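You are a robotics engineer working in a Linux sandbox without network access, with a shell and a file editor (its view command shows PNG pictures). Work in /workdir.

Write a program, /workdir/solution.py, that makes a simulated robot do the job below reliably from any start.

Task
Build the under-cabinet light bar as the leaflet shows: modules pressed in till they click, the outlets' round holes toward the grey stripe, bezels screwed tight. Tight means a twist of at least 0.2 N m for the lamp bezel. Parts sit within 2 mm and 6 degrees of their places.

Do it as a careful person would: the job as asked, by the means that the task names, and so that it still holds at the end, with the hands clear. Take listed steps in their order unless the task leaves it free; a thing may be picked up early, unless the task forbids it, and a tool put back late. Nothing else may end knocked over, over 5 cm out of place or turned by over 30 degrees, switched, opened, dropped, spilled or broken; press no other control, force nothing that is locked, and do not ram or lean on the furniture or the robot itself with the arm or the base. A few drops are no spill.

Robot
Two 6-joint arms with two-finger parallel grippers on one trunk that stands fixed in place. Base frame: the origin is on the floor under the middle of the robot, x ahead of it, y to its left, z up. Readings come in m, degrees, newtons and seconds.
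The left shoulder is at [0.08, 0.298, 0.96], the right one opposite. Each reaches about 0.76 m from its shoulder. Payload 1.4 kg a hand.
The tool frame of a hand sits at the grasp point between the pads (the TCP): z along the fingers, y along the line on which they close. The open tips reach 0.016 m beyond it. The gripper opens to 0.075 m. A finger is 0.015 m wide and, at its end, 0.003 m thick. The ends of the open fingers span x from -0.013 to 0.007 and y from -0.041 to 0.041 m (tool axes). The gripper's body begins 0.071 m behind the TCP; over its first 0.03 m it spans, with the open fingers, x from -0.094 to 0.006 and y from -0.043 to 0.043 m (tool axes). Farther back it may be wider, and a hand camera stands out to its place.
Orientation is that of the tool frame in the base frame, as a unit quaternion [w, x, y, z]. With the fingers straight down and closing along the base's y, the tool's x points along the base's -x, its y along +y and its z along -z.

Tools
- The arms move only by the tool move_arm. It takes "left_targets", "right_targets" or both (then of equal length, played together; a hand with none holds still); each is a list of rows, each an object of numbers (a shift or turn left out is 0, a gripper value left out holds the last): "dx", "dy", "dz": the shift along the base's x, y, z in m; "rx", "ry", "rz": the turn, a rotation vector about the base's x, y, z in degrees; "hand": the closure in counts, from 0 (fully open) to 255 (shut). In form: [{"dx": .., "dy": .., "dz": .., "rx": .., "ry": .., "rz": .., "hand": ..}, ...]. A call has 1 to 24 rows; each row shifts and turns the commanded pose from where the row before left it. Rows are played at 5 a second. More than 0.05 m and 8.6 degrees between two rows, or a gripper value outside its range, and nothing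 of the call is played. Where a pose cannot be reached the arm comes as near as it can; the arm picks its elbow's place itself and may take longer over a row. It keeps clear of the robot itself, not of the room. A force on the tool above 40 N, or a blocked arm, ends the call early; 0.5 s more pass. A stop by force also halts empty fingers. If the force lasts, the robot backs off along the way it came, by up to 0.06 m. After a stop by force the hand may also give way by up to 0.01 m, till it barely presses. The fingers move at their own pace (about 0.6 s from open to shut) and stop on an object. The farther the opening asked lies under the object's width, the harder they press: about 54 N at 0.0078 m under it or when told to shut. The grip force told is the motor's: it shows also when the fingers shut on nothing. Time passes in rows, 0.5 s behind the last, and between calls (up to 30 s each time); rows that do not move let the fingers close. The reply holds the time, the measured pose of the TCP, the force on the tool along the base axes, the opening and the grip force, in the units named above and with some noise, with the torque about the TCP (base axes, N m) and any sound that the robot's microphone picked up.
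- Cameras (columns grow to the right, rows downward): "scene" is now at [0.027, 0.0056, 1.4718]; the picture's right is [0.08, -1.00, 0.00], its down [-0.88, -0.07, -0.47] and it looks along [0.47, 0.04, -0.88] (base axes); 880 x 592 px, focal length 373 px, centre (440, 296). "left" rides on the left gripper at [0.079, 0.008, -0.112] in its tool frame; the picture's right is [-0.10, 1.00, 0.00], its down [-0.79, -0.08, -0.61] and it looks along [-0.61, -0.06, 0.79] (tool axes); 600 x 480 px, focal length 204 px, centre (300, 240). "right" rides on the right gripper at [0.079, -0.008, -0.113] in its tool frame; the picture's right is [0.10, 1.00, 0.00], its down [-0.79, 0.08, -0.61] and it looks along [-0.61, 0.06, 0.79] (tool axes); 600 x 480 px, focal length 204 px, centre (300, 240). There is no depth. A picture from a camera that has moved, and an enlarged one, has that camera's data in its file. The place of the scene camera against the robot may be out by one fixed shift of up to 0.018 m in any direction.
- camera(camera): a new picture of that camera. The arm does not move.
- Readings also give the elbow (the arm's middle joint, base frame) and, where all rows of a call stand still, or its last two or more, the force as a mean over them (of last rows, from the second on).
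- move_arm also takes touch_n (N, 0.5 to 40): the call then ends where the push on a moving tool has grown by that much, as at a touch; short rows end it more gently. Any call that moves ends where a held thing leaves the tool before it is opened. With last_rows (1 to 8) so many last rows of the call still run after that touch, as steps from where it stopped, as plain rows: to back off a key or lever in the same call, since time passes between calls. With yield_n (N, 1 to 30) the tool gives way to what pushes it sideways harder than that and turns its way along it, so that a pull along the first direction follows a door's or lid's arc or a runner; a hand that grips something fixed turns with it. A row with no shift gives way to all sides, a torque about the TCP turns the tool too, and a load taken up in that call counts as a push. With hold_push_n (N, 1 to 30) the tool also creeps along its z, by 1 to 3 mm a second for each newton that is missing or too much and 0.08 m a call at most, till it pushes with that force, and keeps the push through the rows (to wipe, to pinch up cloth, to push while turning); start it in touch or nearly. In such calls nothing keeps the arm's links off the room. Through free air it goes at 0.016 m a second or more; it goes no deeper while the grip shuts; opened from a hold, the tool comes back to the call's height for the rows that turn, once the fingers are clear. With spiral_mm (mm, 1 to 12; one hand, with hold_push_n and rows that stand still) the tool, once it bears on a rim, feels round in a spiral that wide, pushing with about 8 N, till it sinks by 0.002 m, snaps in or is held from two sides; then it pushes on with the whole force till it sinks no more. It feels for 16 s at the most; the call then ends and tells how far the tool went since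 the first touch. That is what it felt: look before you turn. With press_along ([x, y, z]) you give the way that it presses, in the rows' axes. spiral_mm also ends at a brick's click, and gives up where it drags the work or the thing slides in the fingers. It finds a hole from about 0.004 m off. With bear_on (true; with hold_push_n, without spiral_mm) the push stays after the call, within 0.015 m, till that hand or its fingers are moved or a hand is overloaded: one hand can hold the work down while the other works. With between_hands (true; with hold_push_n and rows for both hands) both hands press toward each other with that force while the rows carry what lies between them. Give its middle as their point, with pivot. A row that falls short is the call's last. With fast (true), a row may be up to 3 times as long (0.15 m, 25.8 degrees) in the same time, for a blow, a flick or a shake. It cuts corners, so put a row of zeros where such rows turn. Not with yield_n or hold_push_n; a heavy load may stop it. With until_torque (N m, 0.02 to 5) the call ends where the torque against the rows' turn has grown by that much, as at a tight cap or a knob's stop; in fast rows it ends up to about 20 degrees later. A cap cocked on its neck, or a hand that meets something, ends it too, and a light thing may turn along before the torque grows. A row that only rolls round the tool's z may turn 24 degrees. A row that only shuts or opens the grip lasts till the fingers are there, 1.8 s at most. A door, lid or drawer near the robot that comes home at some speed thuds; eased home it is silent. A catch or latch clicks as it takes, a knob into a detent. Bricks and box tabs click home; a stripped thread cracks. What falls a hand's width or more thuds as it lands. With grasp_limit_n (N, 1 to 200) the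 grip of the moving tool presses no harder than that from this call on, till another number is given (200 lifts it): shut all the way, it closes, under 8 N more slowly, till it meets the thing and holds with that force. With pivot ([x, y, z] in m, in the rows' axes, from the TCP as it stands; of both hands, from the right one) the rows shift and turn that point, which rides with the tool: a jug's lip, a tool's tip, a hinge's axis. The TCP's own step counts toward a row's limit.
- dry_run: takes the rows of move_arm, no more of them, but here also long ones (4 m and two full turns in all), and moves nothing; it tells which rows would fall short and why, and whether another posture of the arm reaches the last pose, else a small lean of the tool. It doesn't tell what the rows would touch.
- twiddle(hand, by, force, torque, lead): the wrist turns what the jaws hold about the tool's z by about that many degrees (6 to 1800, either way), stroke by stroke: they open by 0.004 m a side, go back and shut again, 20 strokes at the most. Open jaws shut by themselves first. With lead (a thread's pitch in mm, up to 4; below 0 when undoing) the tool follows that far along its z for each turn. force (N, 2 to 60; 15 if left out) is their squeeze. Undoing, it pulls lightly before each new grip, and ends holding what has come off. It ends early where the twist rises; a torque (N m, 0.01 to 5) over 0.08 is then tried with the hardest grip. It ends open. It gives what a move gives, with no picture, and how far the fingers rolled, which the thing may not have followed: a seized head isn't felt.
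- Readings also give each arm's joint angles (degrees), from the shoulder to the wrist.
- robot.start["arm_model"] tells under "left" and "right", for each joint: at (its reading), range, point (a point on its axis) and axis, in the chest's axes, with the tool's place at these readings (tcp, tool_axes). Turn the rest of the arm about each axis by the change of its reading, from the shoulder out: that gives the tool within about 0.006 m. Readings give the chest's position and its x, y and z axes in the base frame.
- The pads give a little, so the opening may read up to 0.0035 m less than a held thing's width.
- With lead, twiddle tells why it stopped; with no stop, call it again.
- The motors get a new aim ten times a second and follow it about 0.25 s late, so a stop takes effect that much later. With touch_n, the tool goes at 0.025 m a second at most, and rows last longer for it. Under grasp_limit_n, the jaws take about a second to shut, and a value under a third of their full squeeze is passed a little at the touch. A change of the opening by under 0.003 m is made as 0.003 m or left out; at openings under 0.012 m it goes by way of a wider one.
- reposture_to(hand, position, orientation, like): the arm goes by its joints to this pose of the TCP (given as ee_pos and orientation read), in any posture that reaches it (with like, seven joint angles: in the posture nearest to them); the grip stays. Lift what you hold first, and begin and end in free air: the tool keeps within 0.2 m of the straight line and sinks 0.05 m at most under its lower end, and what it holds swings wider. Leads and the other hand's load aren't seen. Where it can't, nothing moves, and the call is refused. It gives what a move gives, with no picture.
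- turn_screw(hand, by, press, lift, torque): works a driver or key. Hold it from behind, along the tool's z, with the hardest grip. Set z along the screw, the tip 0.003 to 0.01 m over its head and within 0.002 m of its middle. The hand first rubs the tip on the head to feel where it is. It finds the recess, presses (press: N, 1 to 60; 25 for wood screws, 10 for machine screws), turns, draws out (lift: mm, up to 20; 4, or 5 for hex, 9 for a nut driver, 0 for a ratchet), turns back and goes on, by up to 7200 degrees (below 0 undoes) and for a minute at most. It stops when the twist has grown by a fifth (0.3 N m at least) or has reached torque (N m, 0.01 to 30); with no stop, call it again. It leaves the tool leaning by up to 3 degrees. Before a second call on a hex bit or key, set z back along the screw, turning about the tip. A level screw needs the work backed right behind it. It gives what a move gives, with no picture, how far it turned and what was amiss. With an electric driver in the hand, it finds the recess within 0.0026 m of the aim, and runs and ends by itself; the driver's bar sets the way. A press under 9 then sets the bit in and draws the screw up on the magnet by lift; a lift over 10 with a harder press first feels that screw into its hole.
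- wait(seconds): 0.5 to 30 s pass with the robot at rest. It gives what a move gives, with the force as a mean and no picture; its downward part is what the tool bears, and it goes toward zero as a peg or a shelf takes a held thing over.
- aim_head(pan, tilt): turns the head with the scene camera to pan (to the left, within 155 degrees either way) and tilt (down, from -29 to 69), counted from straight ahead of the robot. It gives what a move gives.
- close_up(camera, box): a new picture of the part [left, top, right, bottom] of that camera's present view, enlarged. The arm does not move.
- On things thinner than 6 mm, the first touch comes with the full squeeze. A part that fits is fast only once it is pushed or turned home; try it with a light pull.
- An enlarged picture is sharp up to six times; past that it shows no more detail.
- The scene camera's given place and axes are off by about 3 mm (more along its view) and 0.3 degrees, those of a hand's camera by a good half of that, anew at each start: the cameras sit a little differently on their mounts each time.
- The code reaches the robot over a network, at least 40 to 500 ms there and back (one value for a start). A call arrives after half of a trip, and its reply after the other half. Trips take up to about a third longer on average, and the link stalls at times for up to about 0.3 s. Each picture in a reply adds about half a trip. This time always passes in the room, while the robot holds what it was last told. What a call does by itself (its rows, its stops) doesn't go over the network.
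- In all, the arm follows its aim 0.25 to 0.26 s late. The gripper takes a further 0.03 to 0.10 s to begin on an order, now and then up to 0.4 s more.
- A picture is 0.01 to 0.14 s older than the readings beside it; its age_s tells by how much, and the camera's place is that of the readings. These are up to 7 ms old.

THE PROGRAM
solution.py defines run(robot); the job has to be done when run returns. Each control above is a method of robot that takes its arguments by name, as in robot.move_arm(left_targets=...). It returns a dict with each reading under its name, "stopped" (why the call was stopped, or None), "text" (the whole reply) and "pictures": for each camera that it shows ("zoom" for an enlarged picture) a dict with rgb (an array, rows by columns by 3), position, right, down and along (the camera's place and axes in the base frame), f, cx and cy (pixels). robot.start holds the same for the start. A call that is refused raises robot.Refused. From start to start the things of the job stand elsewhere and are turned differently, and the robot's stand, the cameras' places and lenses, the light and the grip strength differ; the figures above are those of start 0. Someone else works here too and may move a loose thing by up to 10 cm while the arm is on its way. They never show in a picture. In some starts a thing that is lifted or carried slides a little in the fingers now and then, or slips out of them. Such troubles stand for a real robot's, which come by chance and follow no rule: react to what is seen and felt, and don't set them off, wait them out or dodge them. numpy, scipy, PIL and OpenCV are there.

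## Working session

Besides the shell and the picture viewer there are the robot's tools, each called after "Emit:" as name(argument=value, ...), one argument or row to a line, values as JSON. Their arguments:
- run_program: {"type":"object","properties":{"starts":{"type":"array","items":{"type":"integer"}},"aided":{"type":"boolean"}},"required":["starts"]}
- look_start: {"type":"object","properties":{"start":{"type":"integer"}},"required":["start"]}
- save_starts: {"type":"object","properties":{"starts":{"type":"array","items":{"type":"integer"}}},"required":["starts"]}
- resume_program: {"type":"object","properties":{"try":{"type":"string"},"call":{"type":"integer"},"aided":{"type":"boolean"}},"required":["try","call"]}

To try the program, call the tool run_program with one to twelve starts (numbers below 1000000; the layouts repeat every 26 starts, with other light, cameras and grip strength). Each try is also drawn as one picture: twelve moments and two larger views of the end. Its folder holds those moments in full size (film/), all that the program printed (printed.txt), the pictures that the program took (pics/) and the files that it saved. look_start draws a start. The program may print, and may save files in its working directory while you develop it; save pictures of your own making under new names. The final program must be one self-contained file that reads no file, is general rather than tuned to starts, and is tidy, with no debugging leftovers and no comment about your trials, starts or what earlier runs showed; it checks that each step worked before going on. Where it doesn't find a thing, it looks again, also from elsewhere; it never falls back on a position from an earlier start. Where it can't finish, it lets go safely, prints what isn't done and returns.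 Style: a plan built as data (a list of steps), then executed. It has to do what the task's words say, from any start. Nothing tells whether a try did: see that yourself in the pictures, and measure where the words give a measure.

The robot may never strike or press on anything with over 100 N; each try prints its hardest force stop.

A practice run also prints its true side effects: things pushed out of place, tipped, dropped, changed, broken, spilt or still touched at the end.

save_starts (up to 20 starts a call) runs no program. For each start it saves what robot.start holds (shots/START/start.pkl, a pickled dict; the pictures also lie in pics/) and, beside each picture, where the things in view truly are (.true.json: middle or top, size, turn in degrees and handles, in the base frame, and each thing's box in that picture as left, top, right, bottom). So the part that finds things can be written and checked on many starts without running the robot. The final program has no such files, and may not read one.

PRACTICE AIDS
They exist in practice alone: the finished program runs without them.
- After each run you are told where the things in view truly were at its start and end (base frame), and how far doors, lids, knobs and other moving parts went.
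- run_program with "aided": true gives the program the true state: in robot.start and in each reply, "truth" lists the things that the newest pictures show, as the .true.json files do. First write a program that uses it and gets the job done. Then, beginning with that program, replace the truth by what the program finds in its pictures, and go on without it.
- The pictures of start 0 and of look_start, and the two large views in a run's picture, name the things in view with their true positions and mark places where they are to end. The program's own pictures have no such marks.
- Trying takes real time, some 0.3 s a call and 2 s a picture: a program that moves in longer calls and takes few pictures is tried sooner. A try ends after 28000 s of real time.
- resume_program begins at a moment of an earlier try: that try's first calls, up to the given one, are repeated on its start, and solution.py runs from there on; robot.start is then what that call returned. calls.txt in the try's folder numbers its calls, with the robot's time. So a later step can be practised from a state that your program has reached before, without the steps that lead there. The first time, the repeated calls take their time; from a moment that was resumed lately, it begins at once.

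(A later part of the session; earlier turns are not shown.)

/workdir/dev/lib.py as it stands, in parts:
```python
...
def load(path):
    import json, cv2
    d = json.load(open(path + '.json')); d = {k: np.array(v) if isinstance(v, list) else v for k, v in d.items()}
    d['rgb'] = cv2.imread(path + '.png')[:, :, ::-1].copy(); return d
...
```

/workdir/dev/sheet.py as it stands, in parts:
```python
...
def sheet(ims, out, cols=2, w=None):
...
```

```bash
cd /workdir && ls -la . dev runs && cat dev/lib.py
```

```text
.:
total 36
drwxr-xr-x  7 agent agent 4096 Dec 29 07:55 .
drwxr-xr-x 22 root  root  4096 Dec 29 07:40 ..
drwxr-xr-x  3 agent agent 4096 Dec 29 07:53 dev
drwxr-xr-x  2 agent agent 4096 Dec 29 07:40 pics
drwxr-xr-x 22 agent agent 4096 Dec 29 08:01 runs
drwxr-xr-x 15 agent agent 4096 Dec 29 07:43 shots
-rw-r--r--  1 agent agent 1822 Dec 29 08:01 solution.py
drwxr-xr-x  3 agent agent 4096 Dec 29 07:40 start0

dev:
total 32
drwxr-xr-x 3 agent agent 4096 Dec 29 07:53 .
drwxr-xr-x 7 agent agent 4096 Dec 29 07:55 ..
drwxr-xr-x 2 agent agent 4096 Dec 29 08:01 __pycache__
-rw-r--r-- 1 agent agent 6724 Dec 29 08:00 fit0.py
-rw-r--r-- 1 agent agent 6766 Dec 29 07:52 lib.py
-rw-r--r-- 1 agent agent  615 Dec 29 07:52 sheet.py

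runs:
total 88
drwxr-xr-x 22 agent agent 4096 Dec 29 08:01 .
drwxr-xr-x  7 agent agent 4096 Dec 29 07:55 ..
drwxr-xr-x  4 agent agent 4096 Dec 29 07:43 002_start0
drwxr-xr-x  3 agent agent 4096 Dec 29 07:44 003_start3
drwxr-xr-x  4 agent agent 4096 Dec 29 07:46 004_start0
drwxr-xr-x  4 agent agent 4096 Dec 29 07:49 005_start0
drwxr-xr-x  4 agent agent 4096 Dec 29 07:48 005_start1
drwxr-xr-x  4 agent agent 4096 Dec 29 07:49 005_start10
drwxr-xr-x  4 agent agent 4096 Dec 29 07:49 005_start11
drwxr-xr-x  4 agent agent 4096 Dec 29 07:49 005_start2
drwxr-xr-x  4 agent agent 4096 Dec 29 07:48 005_start3
drwxr-xr-x  4 agent agent 4096 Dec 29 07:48 005_start4
drwxr-xr-x  4 agent agent 4096 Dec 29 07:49 005_start5
drwxr-xr-x  4 agent agent 4096 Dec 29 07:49 005_start6
drwxr-xr-x  4 agent agent 4096 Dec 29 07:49 005_start7
drwxr-xr-x  4 agent agent 4096 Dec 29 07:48 005_start8
drwxr-xr-x  4 agent agent 4096 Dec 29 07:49 005_start9
drwxr-xr-x  4 agent agent 4096 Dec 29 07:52 006_start0
drwxr-xr-x  4 agent agent 4096 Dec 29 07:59 007_start0
drwxr-xr-x  4 agent agent 4096 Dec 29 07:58 007_start11
drwxr-xr-x  4 agent agent 4096 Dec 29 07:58 007_start8
drwxr-xr-x  4 agent agent 4096 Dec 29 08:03 008_start0
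import numpy as np
from scipy.spatial.transform import Rotation as Rot
np.set_printoptions(suppress=True, linewidth=200, precision=4)
UP = np.array([0, 0, 1.0])
BASE = {'left': np.array([0.06, 0.3, 0.96]), 'right': np.array([0.06, -0.3, 0.96])}
L0, L1, L2, L3, L4, CR = 0.02, 0.264, 0.2522, 0.074, 0.1663, 0.044
def rv(v): return Rot.from_rotvec(v).as_matrix()
def lg(R): return Rot.from_matrix(R).as_rotvec()
def rx(d): return rv([np.radians(d), 0, 0])
def ry(d): return rv([0, np.radians(d), 0])
def rz(d): return rv([0, 0, np.radians(d)])
DOWN = np.diag([-1.0, 1.0, -1.0])
def orient(head, tilt=0.0, side=0.0):
    return rz(head) @ ry(-tilt) @ rx(side) @ DOWN
def fk(s, q):
    """q: swing(left +), shoulder (from up), elbow bend (0 straight), wrist pitch (down +), yaw, roll"""
    R = rz(q[0]); p = BASE[s] + R @ [L0, 0, 0]
    R = R @ ry(q[1]); p = p + R @ [0, 0, L1]
    R = R @ ry(q[2]); p = p + R @ [0, 0, L2]
    R = R @ ry(q[3]); p = p + R @ [0, 0, L3]
    R = R @ rx(q[4]) @ rz(q[5])
    return p + R @ [CR, 0, L4], R
def ik(s, p, R):
    w = p - R @ [CR, 0, L4] - BASE[s]
    q0 = np.degrees(np.arctan2(w[1], w[0])); A = rz(q0)
    w = A.T @ w - [L0, 0, 0]; Rl = A.T @ R; z = Rl[:, 2]
    q4 = np.degrees(np.arcsin(-z[1])); pitch = np.degrees(np.arctan2(z[0], z[2])) % 360
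    M = (ry(pitch) @ rx(q4)).T @ Rl; q5 = np.degrees(np.arctan2(M[1, 0], M[0, 0]))
    w = w - ry(pitch) @ [0, 0, L3]; d = np.hypot(w[0], w[2])
    c = np.clip((d * d - L1 ** 2 - L2 ** 2) / (2 * L1 * L2), -1, 1); e = np.arccos(c)
    q1 = np.degrees(np.arctan2(w[0], w[2]) - np.arctan2(L2 * np.sin(e), L1 + L2 * c)); q2 = np.degrees(e)
    return np.array([q0, q1, q2, pitch - q1 - q2, q4, q5]), L1 + L2 - d
def pose(r, s):
    q = r[s + '_orientation']
    return np.array(r[s + '_ee_pos']), Rot.from_quat([*q[1:], q[0]]).as_matrix()
class Arm:
    def __init__(self, robot, s):
        self.robot, self.s = robot, s
        self.r = robot.start
        self.cp, self.cR = pose(self.r, s)
    def rows(self, poses):
        out = []
        for p, R in poses:
            d = p - self.cp; w = np.degrees(lg(R @ self.cR.T))
            out.append(dict(dx=float(d[0]), dy=float(d[1]), dz=float(d[2]), rx=float(w[0]), ry=float(w[1]), rz=float(w[2])))
            self.cp, self.cR = np.array(p, float), R
        return out
    def play(self, rows, **k):
        for i in range(0, len(rows), 24):
            self.r = self.robot.move_arm(**{self.s + '_targets': rows[i:i + 24]}, **k)
            if self.r['stopped']:
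                print('STOPPED', self.r['stopped']); self.cp, self.cR = pose(self.r, self.s); break
        return self.r
    def line(self, p, R=None, step=0.04, n=1):
        R = self.cR if R is None else R; p = np.array(p, float)
        w = lg(R @ self.cR.T)
        n = max(n, int(np.ceil(np.linalg.norm(p - self.cp) / step)), int(np.ceil(np.degrees(np.linalg.norm(w)) / 8)))
        return [(self.cp + (p - self.cp) * t, rv(w * t) @ self.cR) for t in np.arange(1, n + 1) / n]
    def arc(self, p, R):
        a = ik(self.s, self.cp, self.cR)[0]; b = ik(self.s, np.array(p, float), R)[0]
        for n in range(1, 100):
            P = [fk(self.s, a + (b - a) * t) for t in np.arange(n + 1) / n]
            if all(np.linalg.norm(u[0] - v[0]) < 0.045 and np.linalg.norm(lg(u[1] @ v[1].T)) < np.radians(8) for u, v in zip(P, P[1:])):
                return P[1:]
    def go(self, p, R=None, settle=2, step=0.04, **k):
        return self.play(self.rows(self.line(p, R, step)) + [{}] * settle, **k)
    def swing(self, p, R, settle=2, **k):
        return self.play(self.rows(self.arc(p, R)) + [{}] * settle, **k)
    def state(self, tag=''):
        p, R = pose(self.r, self.s); r = self.r; s = self.s
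        print(tag, 't', r['time_s'], 'p', p, 'err mm', (1000 * (p - self.cp)).round(1), 'deg', np.degrees(lg(R @ self.cR.T)).round(1), 'F', r.get(s + '_mean force', r[s + '_ft_force']), 'T', r[s + '_ft_torque'], 'gap', r[s + '_finger_gap'], r[s + '_grip_force'], 'q', r[s + '_joint angles'], {k: v for k, v in r.items() if v and not k.startswith(('left', 'right', 'chest', 'head', 'text', 'time_s', 'pictures', 'truth', 'arm_model'))})
def both(robot, L, Rr, pl, pr):
    a = L.rows(pl); b = Rr.rows(pr); n = max(len(a), len(b))
    a += [{}] * (n - len(a)); b += [{}] * (n - len(b))
    for i in range(0, n, 24):
        L.r = Rr.r = robot.move_arm(left_targets=a[i:i + 24], right_targets=b[i:i + 24])
PARK = {'left': fk('left', [55, 10, 90, 75, 0, 0]), 'right': fk('right', [-55, 10, 90, 75, 0, 0])}
def park(robot):
    L, R = Arm(robot, 'left'), Arm(robot, 'right')
    both(robot, L, R, L.arc(*PARK['left']), R.arc(*PARK['right']))
    return L, R
def proj(pic, P):
    d = np.asarray(P) - pic['position']; z = d @ pic['along']
    return np.stack([pic['cx'] + pic['f'] * (d @ pic['right']) / z, pic['cy'] + pic['f'] * (d @ pic['down']) / z], -1)
def back(pic, uv, z):
    uv = np.asarray(uv, float)
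    d = pic['along'] + ((uv[..., :1] - pic['cx']) * pic['right'] + (uv[..., 1:] - pic['cy']) * pic['down']) / pic['f']
    return pic['position'] + d * ((z - pic['position'][2]) / d[..., 2:])
def load(path):
    import json, cv2
    d = json.load(open(path + '.json')); d = {k: np.array(v) if isinstance(v, list) else v for k, v in d.items()}
    d['rgb'] = cv2.imread(path + '.png')[:, :, ::-1].copy(); return d
def zoom_on(robot, cam, pic, P, rad=None, times=None):
    uv = proj(pic, P); h, w = pic['rgb'].shape[:2]
    if times is None:
        times = h / (2 * rad * pic['f'] / ((np.asarray(P) - pic['position']) @ pic['along']))
    a, b = w / times / 2, h / times / 2
    u = np.clip(uv[0], a, w - a); v = np.clip(uv[1], b, h - b)
    return robot.close_up(camera=cam, box=[float(u - a), float(v - b), float(u + a), float(v + b)])['pictures']['zoom']
def shot(robot, cam): return robot.camera(camera=cam)['pictures'][cam]
def rectify(pic, o, ex, ey, w, h, res, grid=None):
    """picture of the plane o + a*ex + b*ey; a to the right, b downward; centred on o"""
    import cv2
    a = (np.arange(w) - w / 2 + 0.5) * res; b = (np.arange(h) - h / 2 + 0.5) * res
    P = np.asarray(o) + a[None, :, None] * np.asarray(ex) + b[:, None, None] * np.asarray(ey)
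    uv = (proj(pic, P) - 0.5).astype(np.float32)
    im = cv2.remap(pic['rgb'], uv[..., 0], uv[..., 1], cv2.INTER_CUBIC)
    if grid:
        for k in range(-100, 101):
            x = int(round(w / 2 + k * grid / res)); y = int(round(h / 2 + k * grid / res))
            if 0 <= x < w: cv2.line(im, (x, 0), (x, 8), (0, 255, 255)); cv2.putText(im, str(int(round(k * grid * 1000))), (x - 8, 20), 0, 0.35, (0, 255, 255))
            if 0 <= y < h: cv2.line(im, (0, y), (8, y), (0, 255, 255)); cv2.putText(im, str(int(round(k * grid * 1000))), (10, y + 4), 0, 0.35, (0, 255, 255))
    return im
```

```bash
cd /workdir && cat dev/fit0.py && cat dev/sheet.py && cat solution.py
```

```text
from lib import *
import cv2
from scipy.ndimage import map_coordinates
def seg(a, b, step=0.002, trim=0.001):
    a, b = np.array(a, float), np.array(b, float); L = np.linalg.norm(b - a); t = (b - a) / L
    s = np.linspace(trim, L - trim, max(2, int(L / step)))
    return a + s[:, None] * t, np.tile(t, (len(s), 1))
def rect(cx, cy, hx, hy, z, step=0.002):
    c = [(cx - hx, cy - hy, z), (cx + hx, cy - hy, z), (cx + hx, cy + hy, z), (cx - hx, cy + hy, z)]
    return cat([seg(c[i], c[(i + 1) % 4], step) for i in range(4)])
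def circ(cx, cy, r, z, n=60):
    a = np.arange(n) * 2 * np.pi / n
    return np.c_[cx + r * np.cos(a), cy + r * np.sin(a), np.full(n, z)], np.c_[-np.sin(a), np.cos(a), np.zeros(n)]
def cat(L): return tuple(np.concatenate(x) for x in zip(*L))
def gray(pic, s=0.7): return cv2.GaussianBlur(pic['rgb'].astype(np.float32).mean(2), (0, 0), s)
FMASK = None
def finger_mask(pic, base):
    """open fingers of the left camera, from the dark blob"""
    poly = np.array([[245, 210], [150, 310], [200, 380], [235, 480], [385, 480], [465, 315], [352, 202], [352, 305], [300, 305], [300, 332], [252, 332]], float)
    if base == 'right': poly = np.array([[247, 203], [135, 315], [215, 480], [365, 480], [445, 320], [357, 212], [352, 330]], float)
    poly = (poly - [300, 240]) * pic['f'] / 204.1 + [pic['cx'], pic['cy']]
    m = np.zeros(pic['rgb'].shape[:2], np.uint8); cv2.fillPoly(m, [poly.round().astype(np.int32)], 1)
    k = int(4 * pic['f'] / 204) * 2 + 1
    return cv2.dilate(m, np.ones((k, k), np.uint8))
def measure(pic, G, P, T, pol, rng, mask=None, thr=3.0):
    uv = proj(pic, P); t = proj(pic, P + 1e-4 * T) - uv; t /= np.linalg.norm(t, axis=1)[:, None] + 1e-12
    n = np.c_[t[:, 1], -t[:, 0]]
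    h, w = G.shape; z = (P - pic['position']) @ pic['along']
    ok = (z > 0.02) & (uv[:, 0] > 4) & (uv[:, 0] < w - 4) & (uv[:, 1] > 4) & (uv[:, 1] < h - 4)
    if mask is not None: ok[ok] = mask[uv[ok, 1].astype(int), uv[ok, 0].astype(int)] == 0
    s = np.arange(-rng - 1, rng + 1.01, 0.5)
    Q = uv[:, None] + s[None, :, None] * n[:, None] - 0.5
    prof = sum(map_coordinates(G, [(Q + k * t[:, None])[..., 1], (Q + k * t[:, None])[..., 0]], order=1, mode='nearest') for k in (-1, 0, 1)) / 3
    g = prof[:, 2:] - prof[:, :-2]; s = s[1:-1]
    g = np.where(pol[:, None] == 0, np.abs(g), g * pol[:, None])
    sc = g * np.exp(-0.5 * (s / (rng * 0.8)) ** 2)
    pk = (g[:, 1:-1] >= g[:, :-2]) & (g[:, 1:-1] >= g[:, 2:])
    k = np.argmax(np.where(pk, sc[:, 1:-1], -1), 1) + 1; i = np.arange(len(k))
    a, b, c = g[i, k - 1], g[i, k], g[i, k + 1]
    off = s[k] + 0.5 * np.clip(0.5 * (a - c) / np.minimum(a - 2 * b + c, -1e-6), -1, 1)
    return ok & (b > thr) & pk[i, k - 1], uv + off[:, None] * n, n, ok
def moved(pic, x):
    R = rv(x[3:6]); q = dict(pic); q['position'] = pic['position'] + x[:3]
    for k in ('right', 'down', 'along'): q[k] = R @ pic[k]
    return q
def housing(d=None):
    D = dict(L=0.215, W=0.04, p1=0.062, p2=0.110, px=0.0172, py=0.0143, s=0.172, ri=0.020, hc=0.006); D.update(d or {})
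    E = [rect(0, 0, D['W'], D['L'], 0, 0.004)]; pol = [np.full(len(E[-1][0]), 1)]
    for y in (D['p1'], D['p2'], -D['p1'], -D['p2']):
        E.append(rect(0, y, D['px'], D['py'], 0, 0.00203)); pol.append(np.full(len(E[-1][0]), -1))
    for y in (D['s'], 0, -D['s']):
        E.append(circ(0, y, D['ri'], D['hc'], 48)); pol.append(np.full(48, -1))
    return cat(E) + (np.concatenate(pol),)
def draw(pic, P, ok=None, im=None, col=(255, 0, 255), up=1):
    if im is None: im = cv2.resize(pic['rgb'], None, fx=up, fy=up, interpolation=cv2.INTER_CUBIC)
    uv = proj(pic, P) * up - 0.5
    for k, (u, v) in enumerate(uv):
        if abs(u) < 5000 and abs(v) < 5000: cv2.circle(im, (int(u * 16), int(v * 16)), 16, col if ok is None or ok[k] else (0, 255, 255), -1, cv2.LINE_AA, 4)
    return im
def fit_cam(pics, masks, P, T, pol, x=None, rngs=(25, 15, 10, 6, 4, 3, 2, 2)):
    from scipy.optimize import least_squares
    x = np.zeros(6) if x is None else x; Gs = [gray(p) for p in pics]
    for rng in rngs:
        use = range(len(pics)) if rng <= 4 else [0]
        M = [measure(moved(pics[i], x), Gs[i], P, T, pol, rng * (1 if i == 0 else 1.5), masks[i], 8) for i in use]
        def res(x): return np.concatenate([((proj(moved(pics[i], x), P[m[0]]) - m[1][m[0]]) * m[2][m[0]]).sum(1) for i, m in zip(use, M)] + [x[:3] / 0.01, x[3:] / 0.05])
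        x = least_squares(res, x, loss='cauchy', f_scale=max(0.3, rng / 6), x_scale=[1e-3] * 3 + [1e-2] * 3).x
    return x, M, res(x)[:-6]
def find_housing(pic):
    from scipy.optimize import least_squares
    im = rectify(pic, [0.55, 0.05, 0.772], [0, -1, 0], [-1, 0, 0], 500, 200, 0.002).astype(np.float32).min(2)
    t = np.zeros((50, 225), np.float32); t[5:45, 5:220] = 1
    for y in (62, 110, -62, -110): t[16:34, int(112.5 + y / 2 - 7):int(112.5 + y / 2 + 7)] = 0
    for y in (0, 172, -172): cv2.circle(t, (int(112 + y / 2), 24), 10, 0, -1)
    s = cv2.matchTemplate(im, t, cv2.TM_CCOEFF_NORMED); j, i = np.unravel_index(s.argmax(), s.shape)
    x = np.array([0.55 - (j + 25 - 100) * 0.002, 0.05 - (i + 112.5 - 250) * 0.002, 0.0])
    P, T, pol = housing(HD); G = gray(pic)
    f = lambda x, P: P @ rz(x[2]).T + [x[0], x[1], 0.772]
    for rng in (4, 3, 2):
        m = measure(pic, G, f(x, P), T, pol, rng)
        x = least_squares(lambda x: ((proj(pic, f(x, P[m[0]])) - m[1][m[0]]) * m[2][m[0]]).sum(1), x, loss='cauchy', f_scale=0.5, x_scale=[1e-3, 1e-3, 0.1]).x
    return x
HD = dict(px=0.0175, py=0.0145, hc=0.0058)
def coarse(pic, P, T, pol, mask, span=7):
    G = gray(pic, 2.0); gx = cv2.Sobel(G, cv2.CV_32F, 1, 0) / 8; gy = cv2.Sobel(G, cv2.CV_32F, 0, 1) / 8
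    m = np.hypot(gx, gy); k = (mask == 0) / (m + 5); gx *= k; gy *= k
    best = (-1e9, None); c = P[np.argmin(np.linalg.norm(P - pic['position'] - 0.17 * pic['along'], axis=1))]
    sh = np.array([(a, b) for a in range(-30, 31, 3) for b in range(-30, 31, 3)])
    for a in np.arange(-span, span + 1, 2):
        q = moved(pic, np.r_[0, 0, 0, pic['along'] * np.radians(a)])
        uv = proj(q, P); t = proj(q, P + 1e-4 * T) - uv; t /= np.linalg.norm(t, axis=1)[:, None]; n = np.c_[t[:, 1], -t[:, 0]] * pol[:, None]
        ok = ((P - q['position']) @ q['along'] > 0.03) & (abs(uv[:, 0] - 300) < 265) & (abs(uv[:, 1] - 240) < 205)
        U = (uv[ok][None] + sh[:, None]).astype(int)
        sc = (gx[U[..., 1], U[..., 0]] * n[ok, 0] + gy[U[..., 1], U[..., 0]] * n[ok, 1]).sum(1)
        i = sc.argmax()
        if sc[i] > best[0]:
            d = np.linalg.norm(c - pic['position']); best = (sc[i], np.r_[-(q['right'] * sh[i, 0] + q['down'] * sh[i, 1]) / pic['f'] * ((c - pic['position']) @ pic['along']), pic['along'] * np.radians(a)])
    return best[1]
import sys, cv2, numpy as np
def sheet(ims, out, cols=2, w=None):
    ims=[cv2.imread(i) if isinstance(i,str) else i for i in ims]
    W=w or max(i.shape[1] for i in ims)
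    ims=[cv2.resize(i,(W,int(i.shape[0]*W/i.shape[1])),interpolation=cv2.INTER_AREA) if w else i for i in ims]
    H=max(i.shape[0] for i in ims)
    rows=(len(ims)+cols-1)//cols
    m=np.zeros((rows*H,cols*W,3),np.uint8)
    for k,i in enumerate(ims): m[k//cols*H:k//cols*H+i.shape[0],k%cols*W:k%cols*W+i.shape[1]]=i
    cv2.imwrite(out,m)
if __name__=='__main__':
    sheet(sys.argv[4:],sys.argv[1],int(sys.argv[2]),int(sys.argv[3]) or None)
import sys; sys.path.insert(0, '/workdir/dev')
from fit0 import *
import pickle
def run(robot):
    L, R = park(robot)
    log = []
    def keep(tag, A, pic): log.append((tag, {k: v for k, v in A.r.items() if k != 'pictures'}, pic, (A.s, A.cp.copy(), A.cR.copy())))
    def view(A, name, c, head, tilt, up=0.06, backoff=0.0):
        Q = orient(head, tilt); p = np.array(c) + [0, 0, up] + rz(head) @ [backoff, 0, 0]
        print(name, ik(A.s, p, Q))
        A.swing(p, Q, settle=4)
        pic = shot(robot, A.s); keep(name, A, pic)
        keep(name + 'z', A, zoom_on(robot, A.s, pic, np.array(c), rad=0.045))
    L.swing([0.35, 0.35, 0.9], orient(0, 0))
    view(L, 'cover', [0.319, 0.384, 0.755], 0, 0)
    view(L, 'cover', [0.319, 0.384, 0.755], 75, 10)
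    view(L, 'cover', [0.319, 0.384, 0.755], -80, 15)
    view(L, 'bezel', [0.359, 0.244, 0.759], 0, 0, 0.08, 0.06)
    view(L, 'bezel', [0.359, 0.244, 0.759], 0, 25, 0.07)
    view(L, 'lamp', [0.445, 0.112, 0.75], 0, 0, 0.07, 0.02)
    view(L, 'lamp', [0.445, 0.112, 0.75], -10, 30, 0.07)
    L.swing(*PARK['left'])
    R.swing([0.35, -0.25, 0.9], orient(0, 0))
    view(R, 'usb', [0.30, 0.0, 0.756], 30, 0, 0.06, 0.03)
    view(R, 'usb', [0.30, 0.0, 0.756], 40, 30)
    view(R, 'lens', [0.401, 0.008, 0.746], 20, 0, 0.06, 0.02)
    view(R, 'lens', [0.401, 0.008, 0.746], 20, 35, 0.07)
    view(R, 'reflector', [0.423, -0.074, 0.746], 10, 0, 0.06, 0.03)
    view(R, 'reflector', [0.423, -0.074, 0.746], 10, 30, 0.07)
    view(R, 'outlet', [0.433, -0.147, 0.756], 10, 0, 0.06, 0.02)
    view(R, 'outlet', [0.433, -0.147, 0.756], 10, 30, 0.07)
    view(R, 'rail', [0.525, -0.107, 0.76], 80, 15, 0.065)
    view(R, 'switch', [0.645, -0.025, 0.756], 20, 35, 0.09)
    view(R, 'cover', [0.666, -0.216, 0.755], 10, 35, 0.07)
    pickle.dump(log, open('log.pkl', 'wb'))
```

View /workdir/start0/pics/000_scene.png

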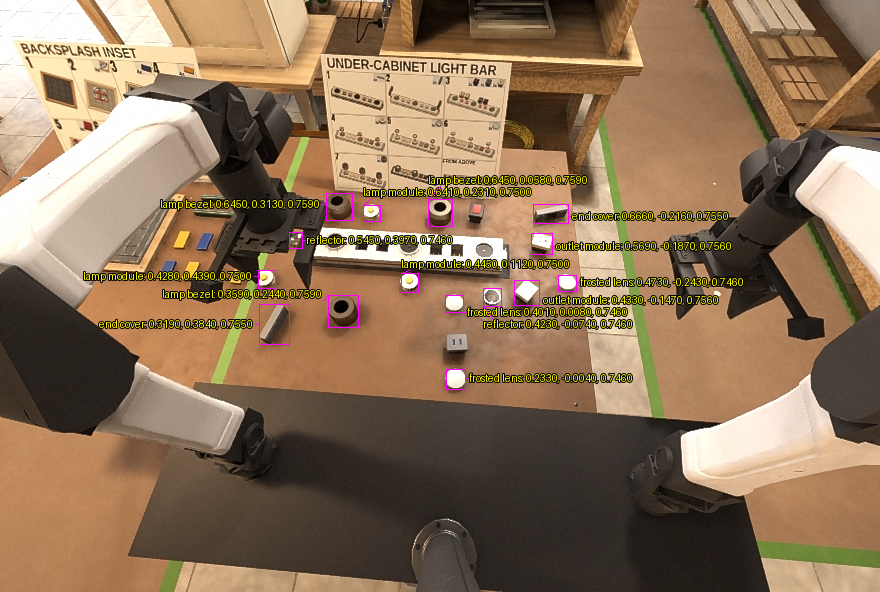

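```bash
cd /workdir && ls runs/002_start0/pics runs/003_start3/pics runs/004_start0/pics /tmp/*.png 2>/dev/null | head -100; cat shots/0/pics/000_scene.true.json | head -60
```

```text
/tmp/a.png
/tmp/b.png
/tmp/c.png
/tmp/m0.png
/tmp/m1.png
/tmp/m2.png

runs/002_start0/pics:
000_left.json
000_left.png
000_right.json
000_right.png
000_scene.json
000_scene.png
001_zoom.json
001_zoom.png
002_zoom.json
002_zoom.png
003_zoom.json
003_zoom.png
004_zoom.json
004_zoom.png
005_zoom.json
005_zoom.png
006_zoom.json
006_zoom.png
007_zoom.json
007_zoom.png

runs/003_start3/pics:
000_left.json
000_left.png
000_right.json
000_right.png
000_scene.json
000_scene.png

runs/004_start0/pics:
000_left.json
000_left.png
000_right.json
000_right.png
000_scene.json
000_scene.png
019_scene.json
019_scene.png
{"time_s": 0.0, "things": [{"name": "reflector", "centre": [0.64, 0.439, 0.746], "size": [0.038, 0.038, 0.011], "yaw": 83.0, "tilt": 0, "foot_top_z": [0.74, 0.751]}, {"name": "frosted lens", "centre": [0.233, -0.004, 0.746], "size": [0.039, 0.039, 0.012], "yaw": -53.0, "tilt": 0, "foot_top_z": [0.74, 0.752], "box": [446, 369, 465, 389]}, {"name": "reflector", "centre": [0.545, 0.397, 0.746], "size": [0.038, 0.038, 0.011], "yaw": 177.0, "tilt": 0, "foot_top_z": [0.74, 0.751], "box": [289, 232, 302, 248]}, {"name": "frosted lens", "centre": [0.401, 0.008, 0.746], "size": [0.039, 0.039, 0.012], "yaw": 61.0, "tilt": 0, "foot_top_z": [0.74, 0.752], "box": [445, 295, 463, 312]}, {"name": "reflector", "centre": [0.423, -0.074, 0.746], "size": [0.038, 0.038, 0.011], "yaw": 30.0, "tilt": 0, "foot_top_z": [0.74, 0.751], "box": [483, 288, 501, 306]}, {"name": "frosted lens", "centre": [0.473, -0.243, 0.746], "size": [0.039, 0.039, 0.012], "yaw": -138.0, "tilt": 0, "foot_top_z": [0.74, 0.752], "box":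 [558, 275, 576, 291]}, {"name": "end cover", "centre": [0.666, -0.216, 0.755], "size": [0.016, 0.08, 0.03], "yaw": 18.0, "tilt": 0, "foot_top_z": [0.74, 0.77], "box": [533, 204, 568, 223]}, {"name": "end cover", "centre": [0.319, 0.384, 0.755], "size": [0.016, 0.08, 0.03], "yaw": -103.0, "tilt": 0, "foot_top_z": [0.74, 0.77], "box": [259, 304, 289, 344]}, {"name": "lamp module", "centre": [0.428, 0.439, 0.75], "size": [0.039, 0.039, 0.021], "yaw": 69.0, "tilt": 0, "foot_top_z": [0.74, 0.761], "box": [258, 270, 275, 288]}, {"name": "lamp bezel", "centre": [0.645, 0.313, 0.759], "size": [0.056, 0.056, 0.039], "yaw": -62.0, "tilt": 0, "foot_top_z": [0.74, 0.779], "box": [326, 193, 352, 220]}, {"name": "lamp module", "centre": [0.445, 0.112, 0.75], "size": [0.039, 0.039, 0.021], "yaw": 93.0, "tilt": 0, "foot_top_z": [0.74, 0.761], "box": [401, 273, 418, 292]}, {"name": "lamp bezel", "centre": [0.359, 0.244, 0.759], "size": [0.056, 0.056, 0.039], "yaw": 144.0, "tilt": 0, "foot_top_z": [0.74, 0.779], "box": [328, 295, 358, 327]}, {"name": "lamp module", "centre": [0.641, 0.231, 0.75], "size": [0.039, 0.039, 0.021], "yaw": 41.0, "tilt": 0, "foot_top_z": [0.74, 0.761], "box": [363, 205, 380, 221]}, {"name": "lamp bezel", "centre": [0.645, 0.058, 0.759], "size": [0.056, 0.056, 0.039], "yaw": -21.0, "tilt": 0, "foot_top_z": [0.74, 0.779], "box": [428, 199, 452, 226]}, {"name": "outlet module", "centre": [0.569, -0.187, 0.756], "size": [0.035, 0.042, 0.032], "yaw": -15.0, "tilt": 0, "foot_top_z": [0.74, 0.772], "box": [531, 233, 552, 254]}, {"name": "outlet module", "centre": [0.433, -0.147, 0.756], "size": [0.035, 0.042, 0.032], "yaw": -127.0, "tilt": 0, "foot_top_z": [0.74, 0.772], "box": [514, 280, 539, 305]}]}
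```

```bash
cd /workdir && python dev/sheet.py /tmp/a.png 2 700 runs/002_start0/pics/001_zoom.png runs/002_start0/pics/002_zoom.png runs/002_start0/pics/003_zoom.png runs/002_start0/pics/004_zoom.png runs/002_start0/pics/005_zoom.png runs/002_start0/pics/006_zoom.png
python - <<'E'
import pickle,sys,cv2
sys.path.insert(0,'/workdir/dev')
from sheet import sheet
log=pickle.load(open('/workdir/runs/008_start0/log.pkl','rb'))
ims=[l[2]['rgb'][:,:,::-1] for l in log if l[0].endswith('z')]
print(len(ims))
sheet(ims,'/tmp/b.png',5,360)
E
```

```text
18
```

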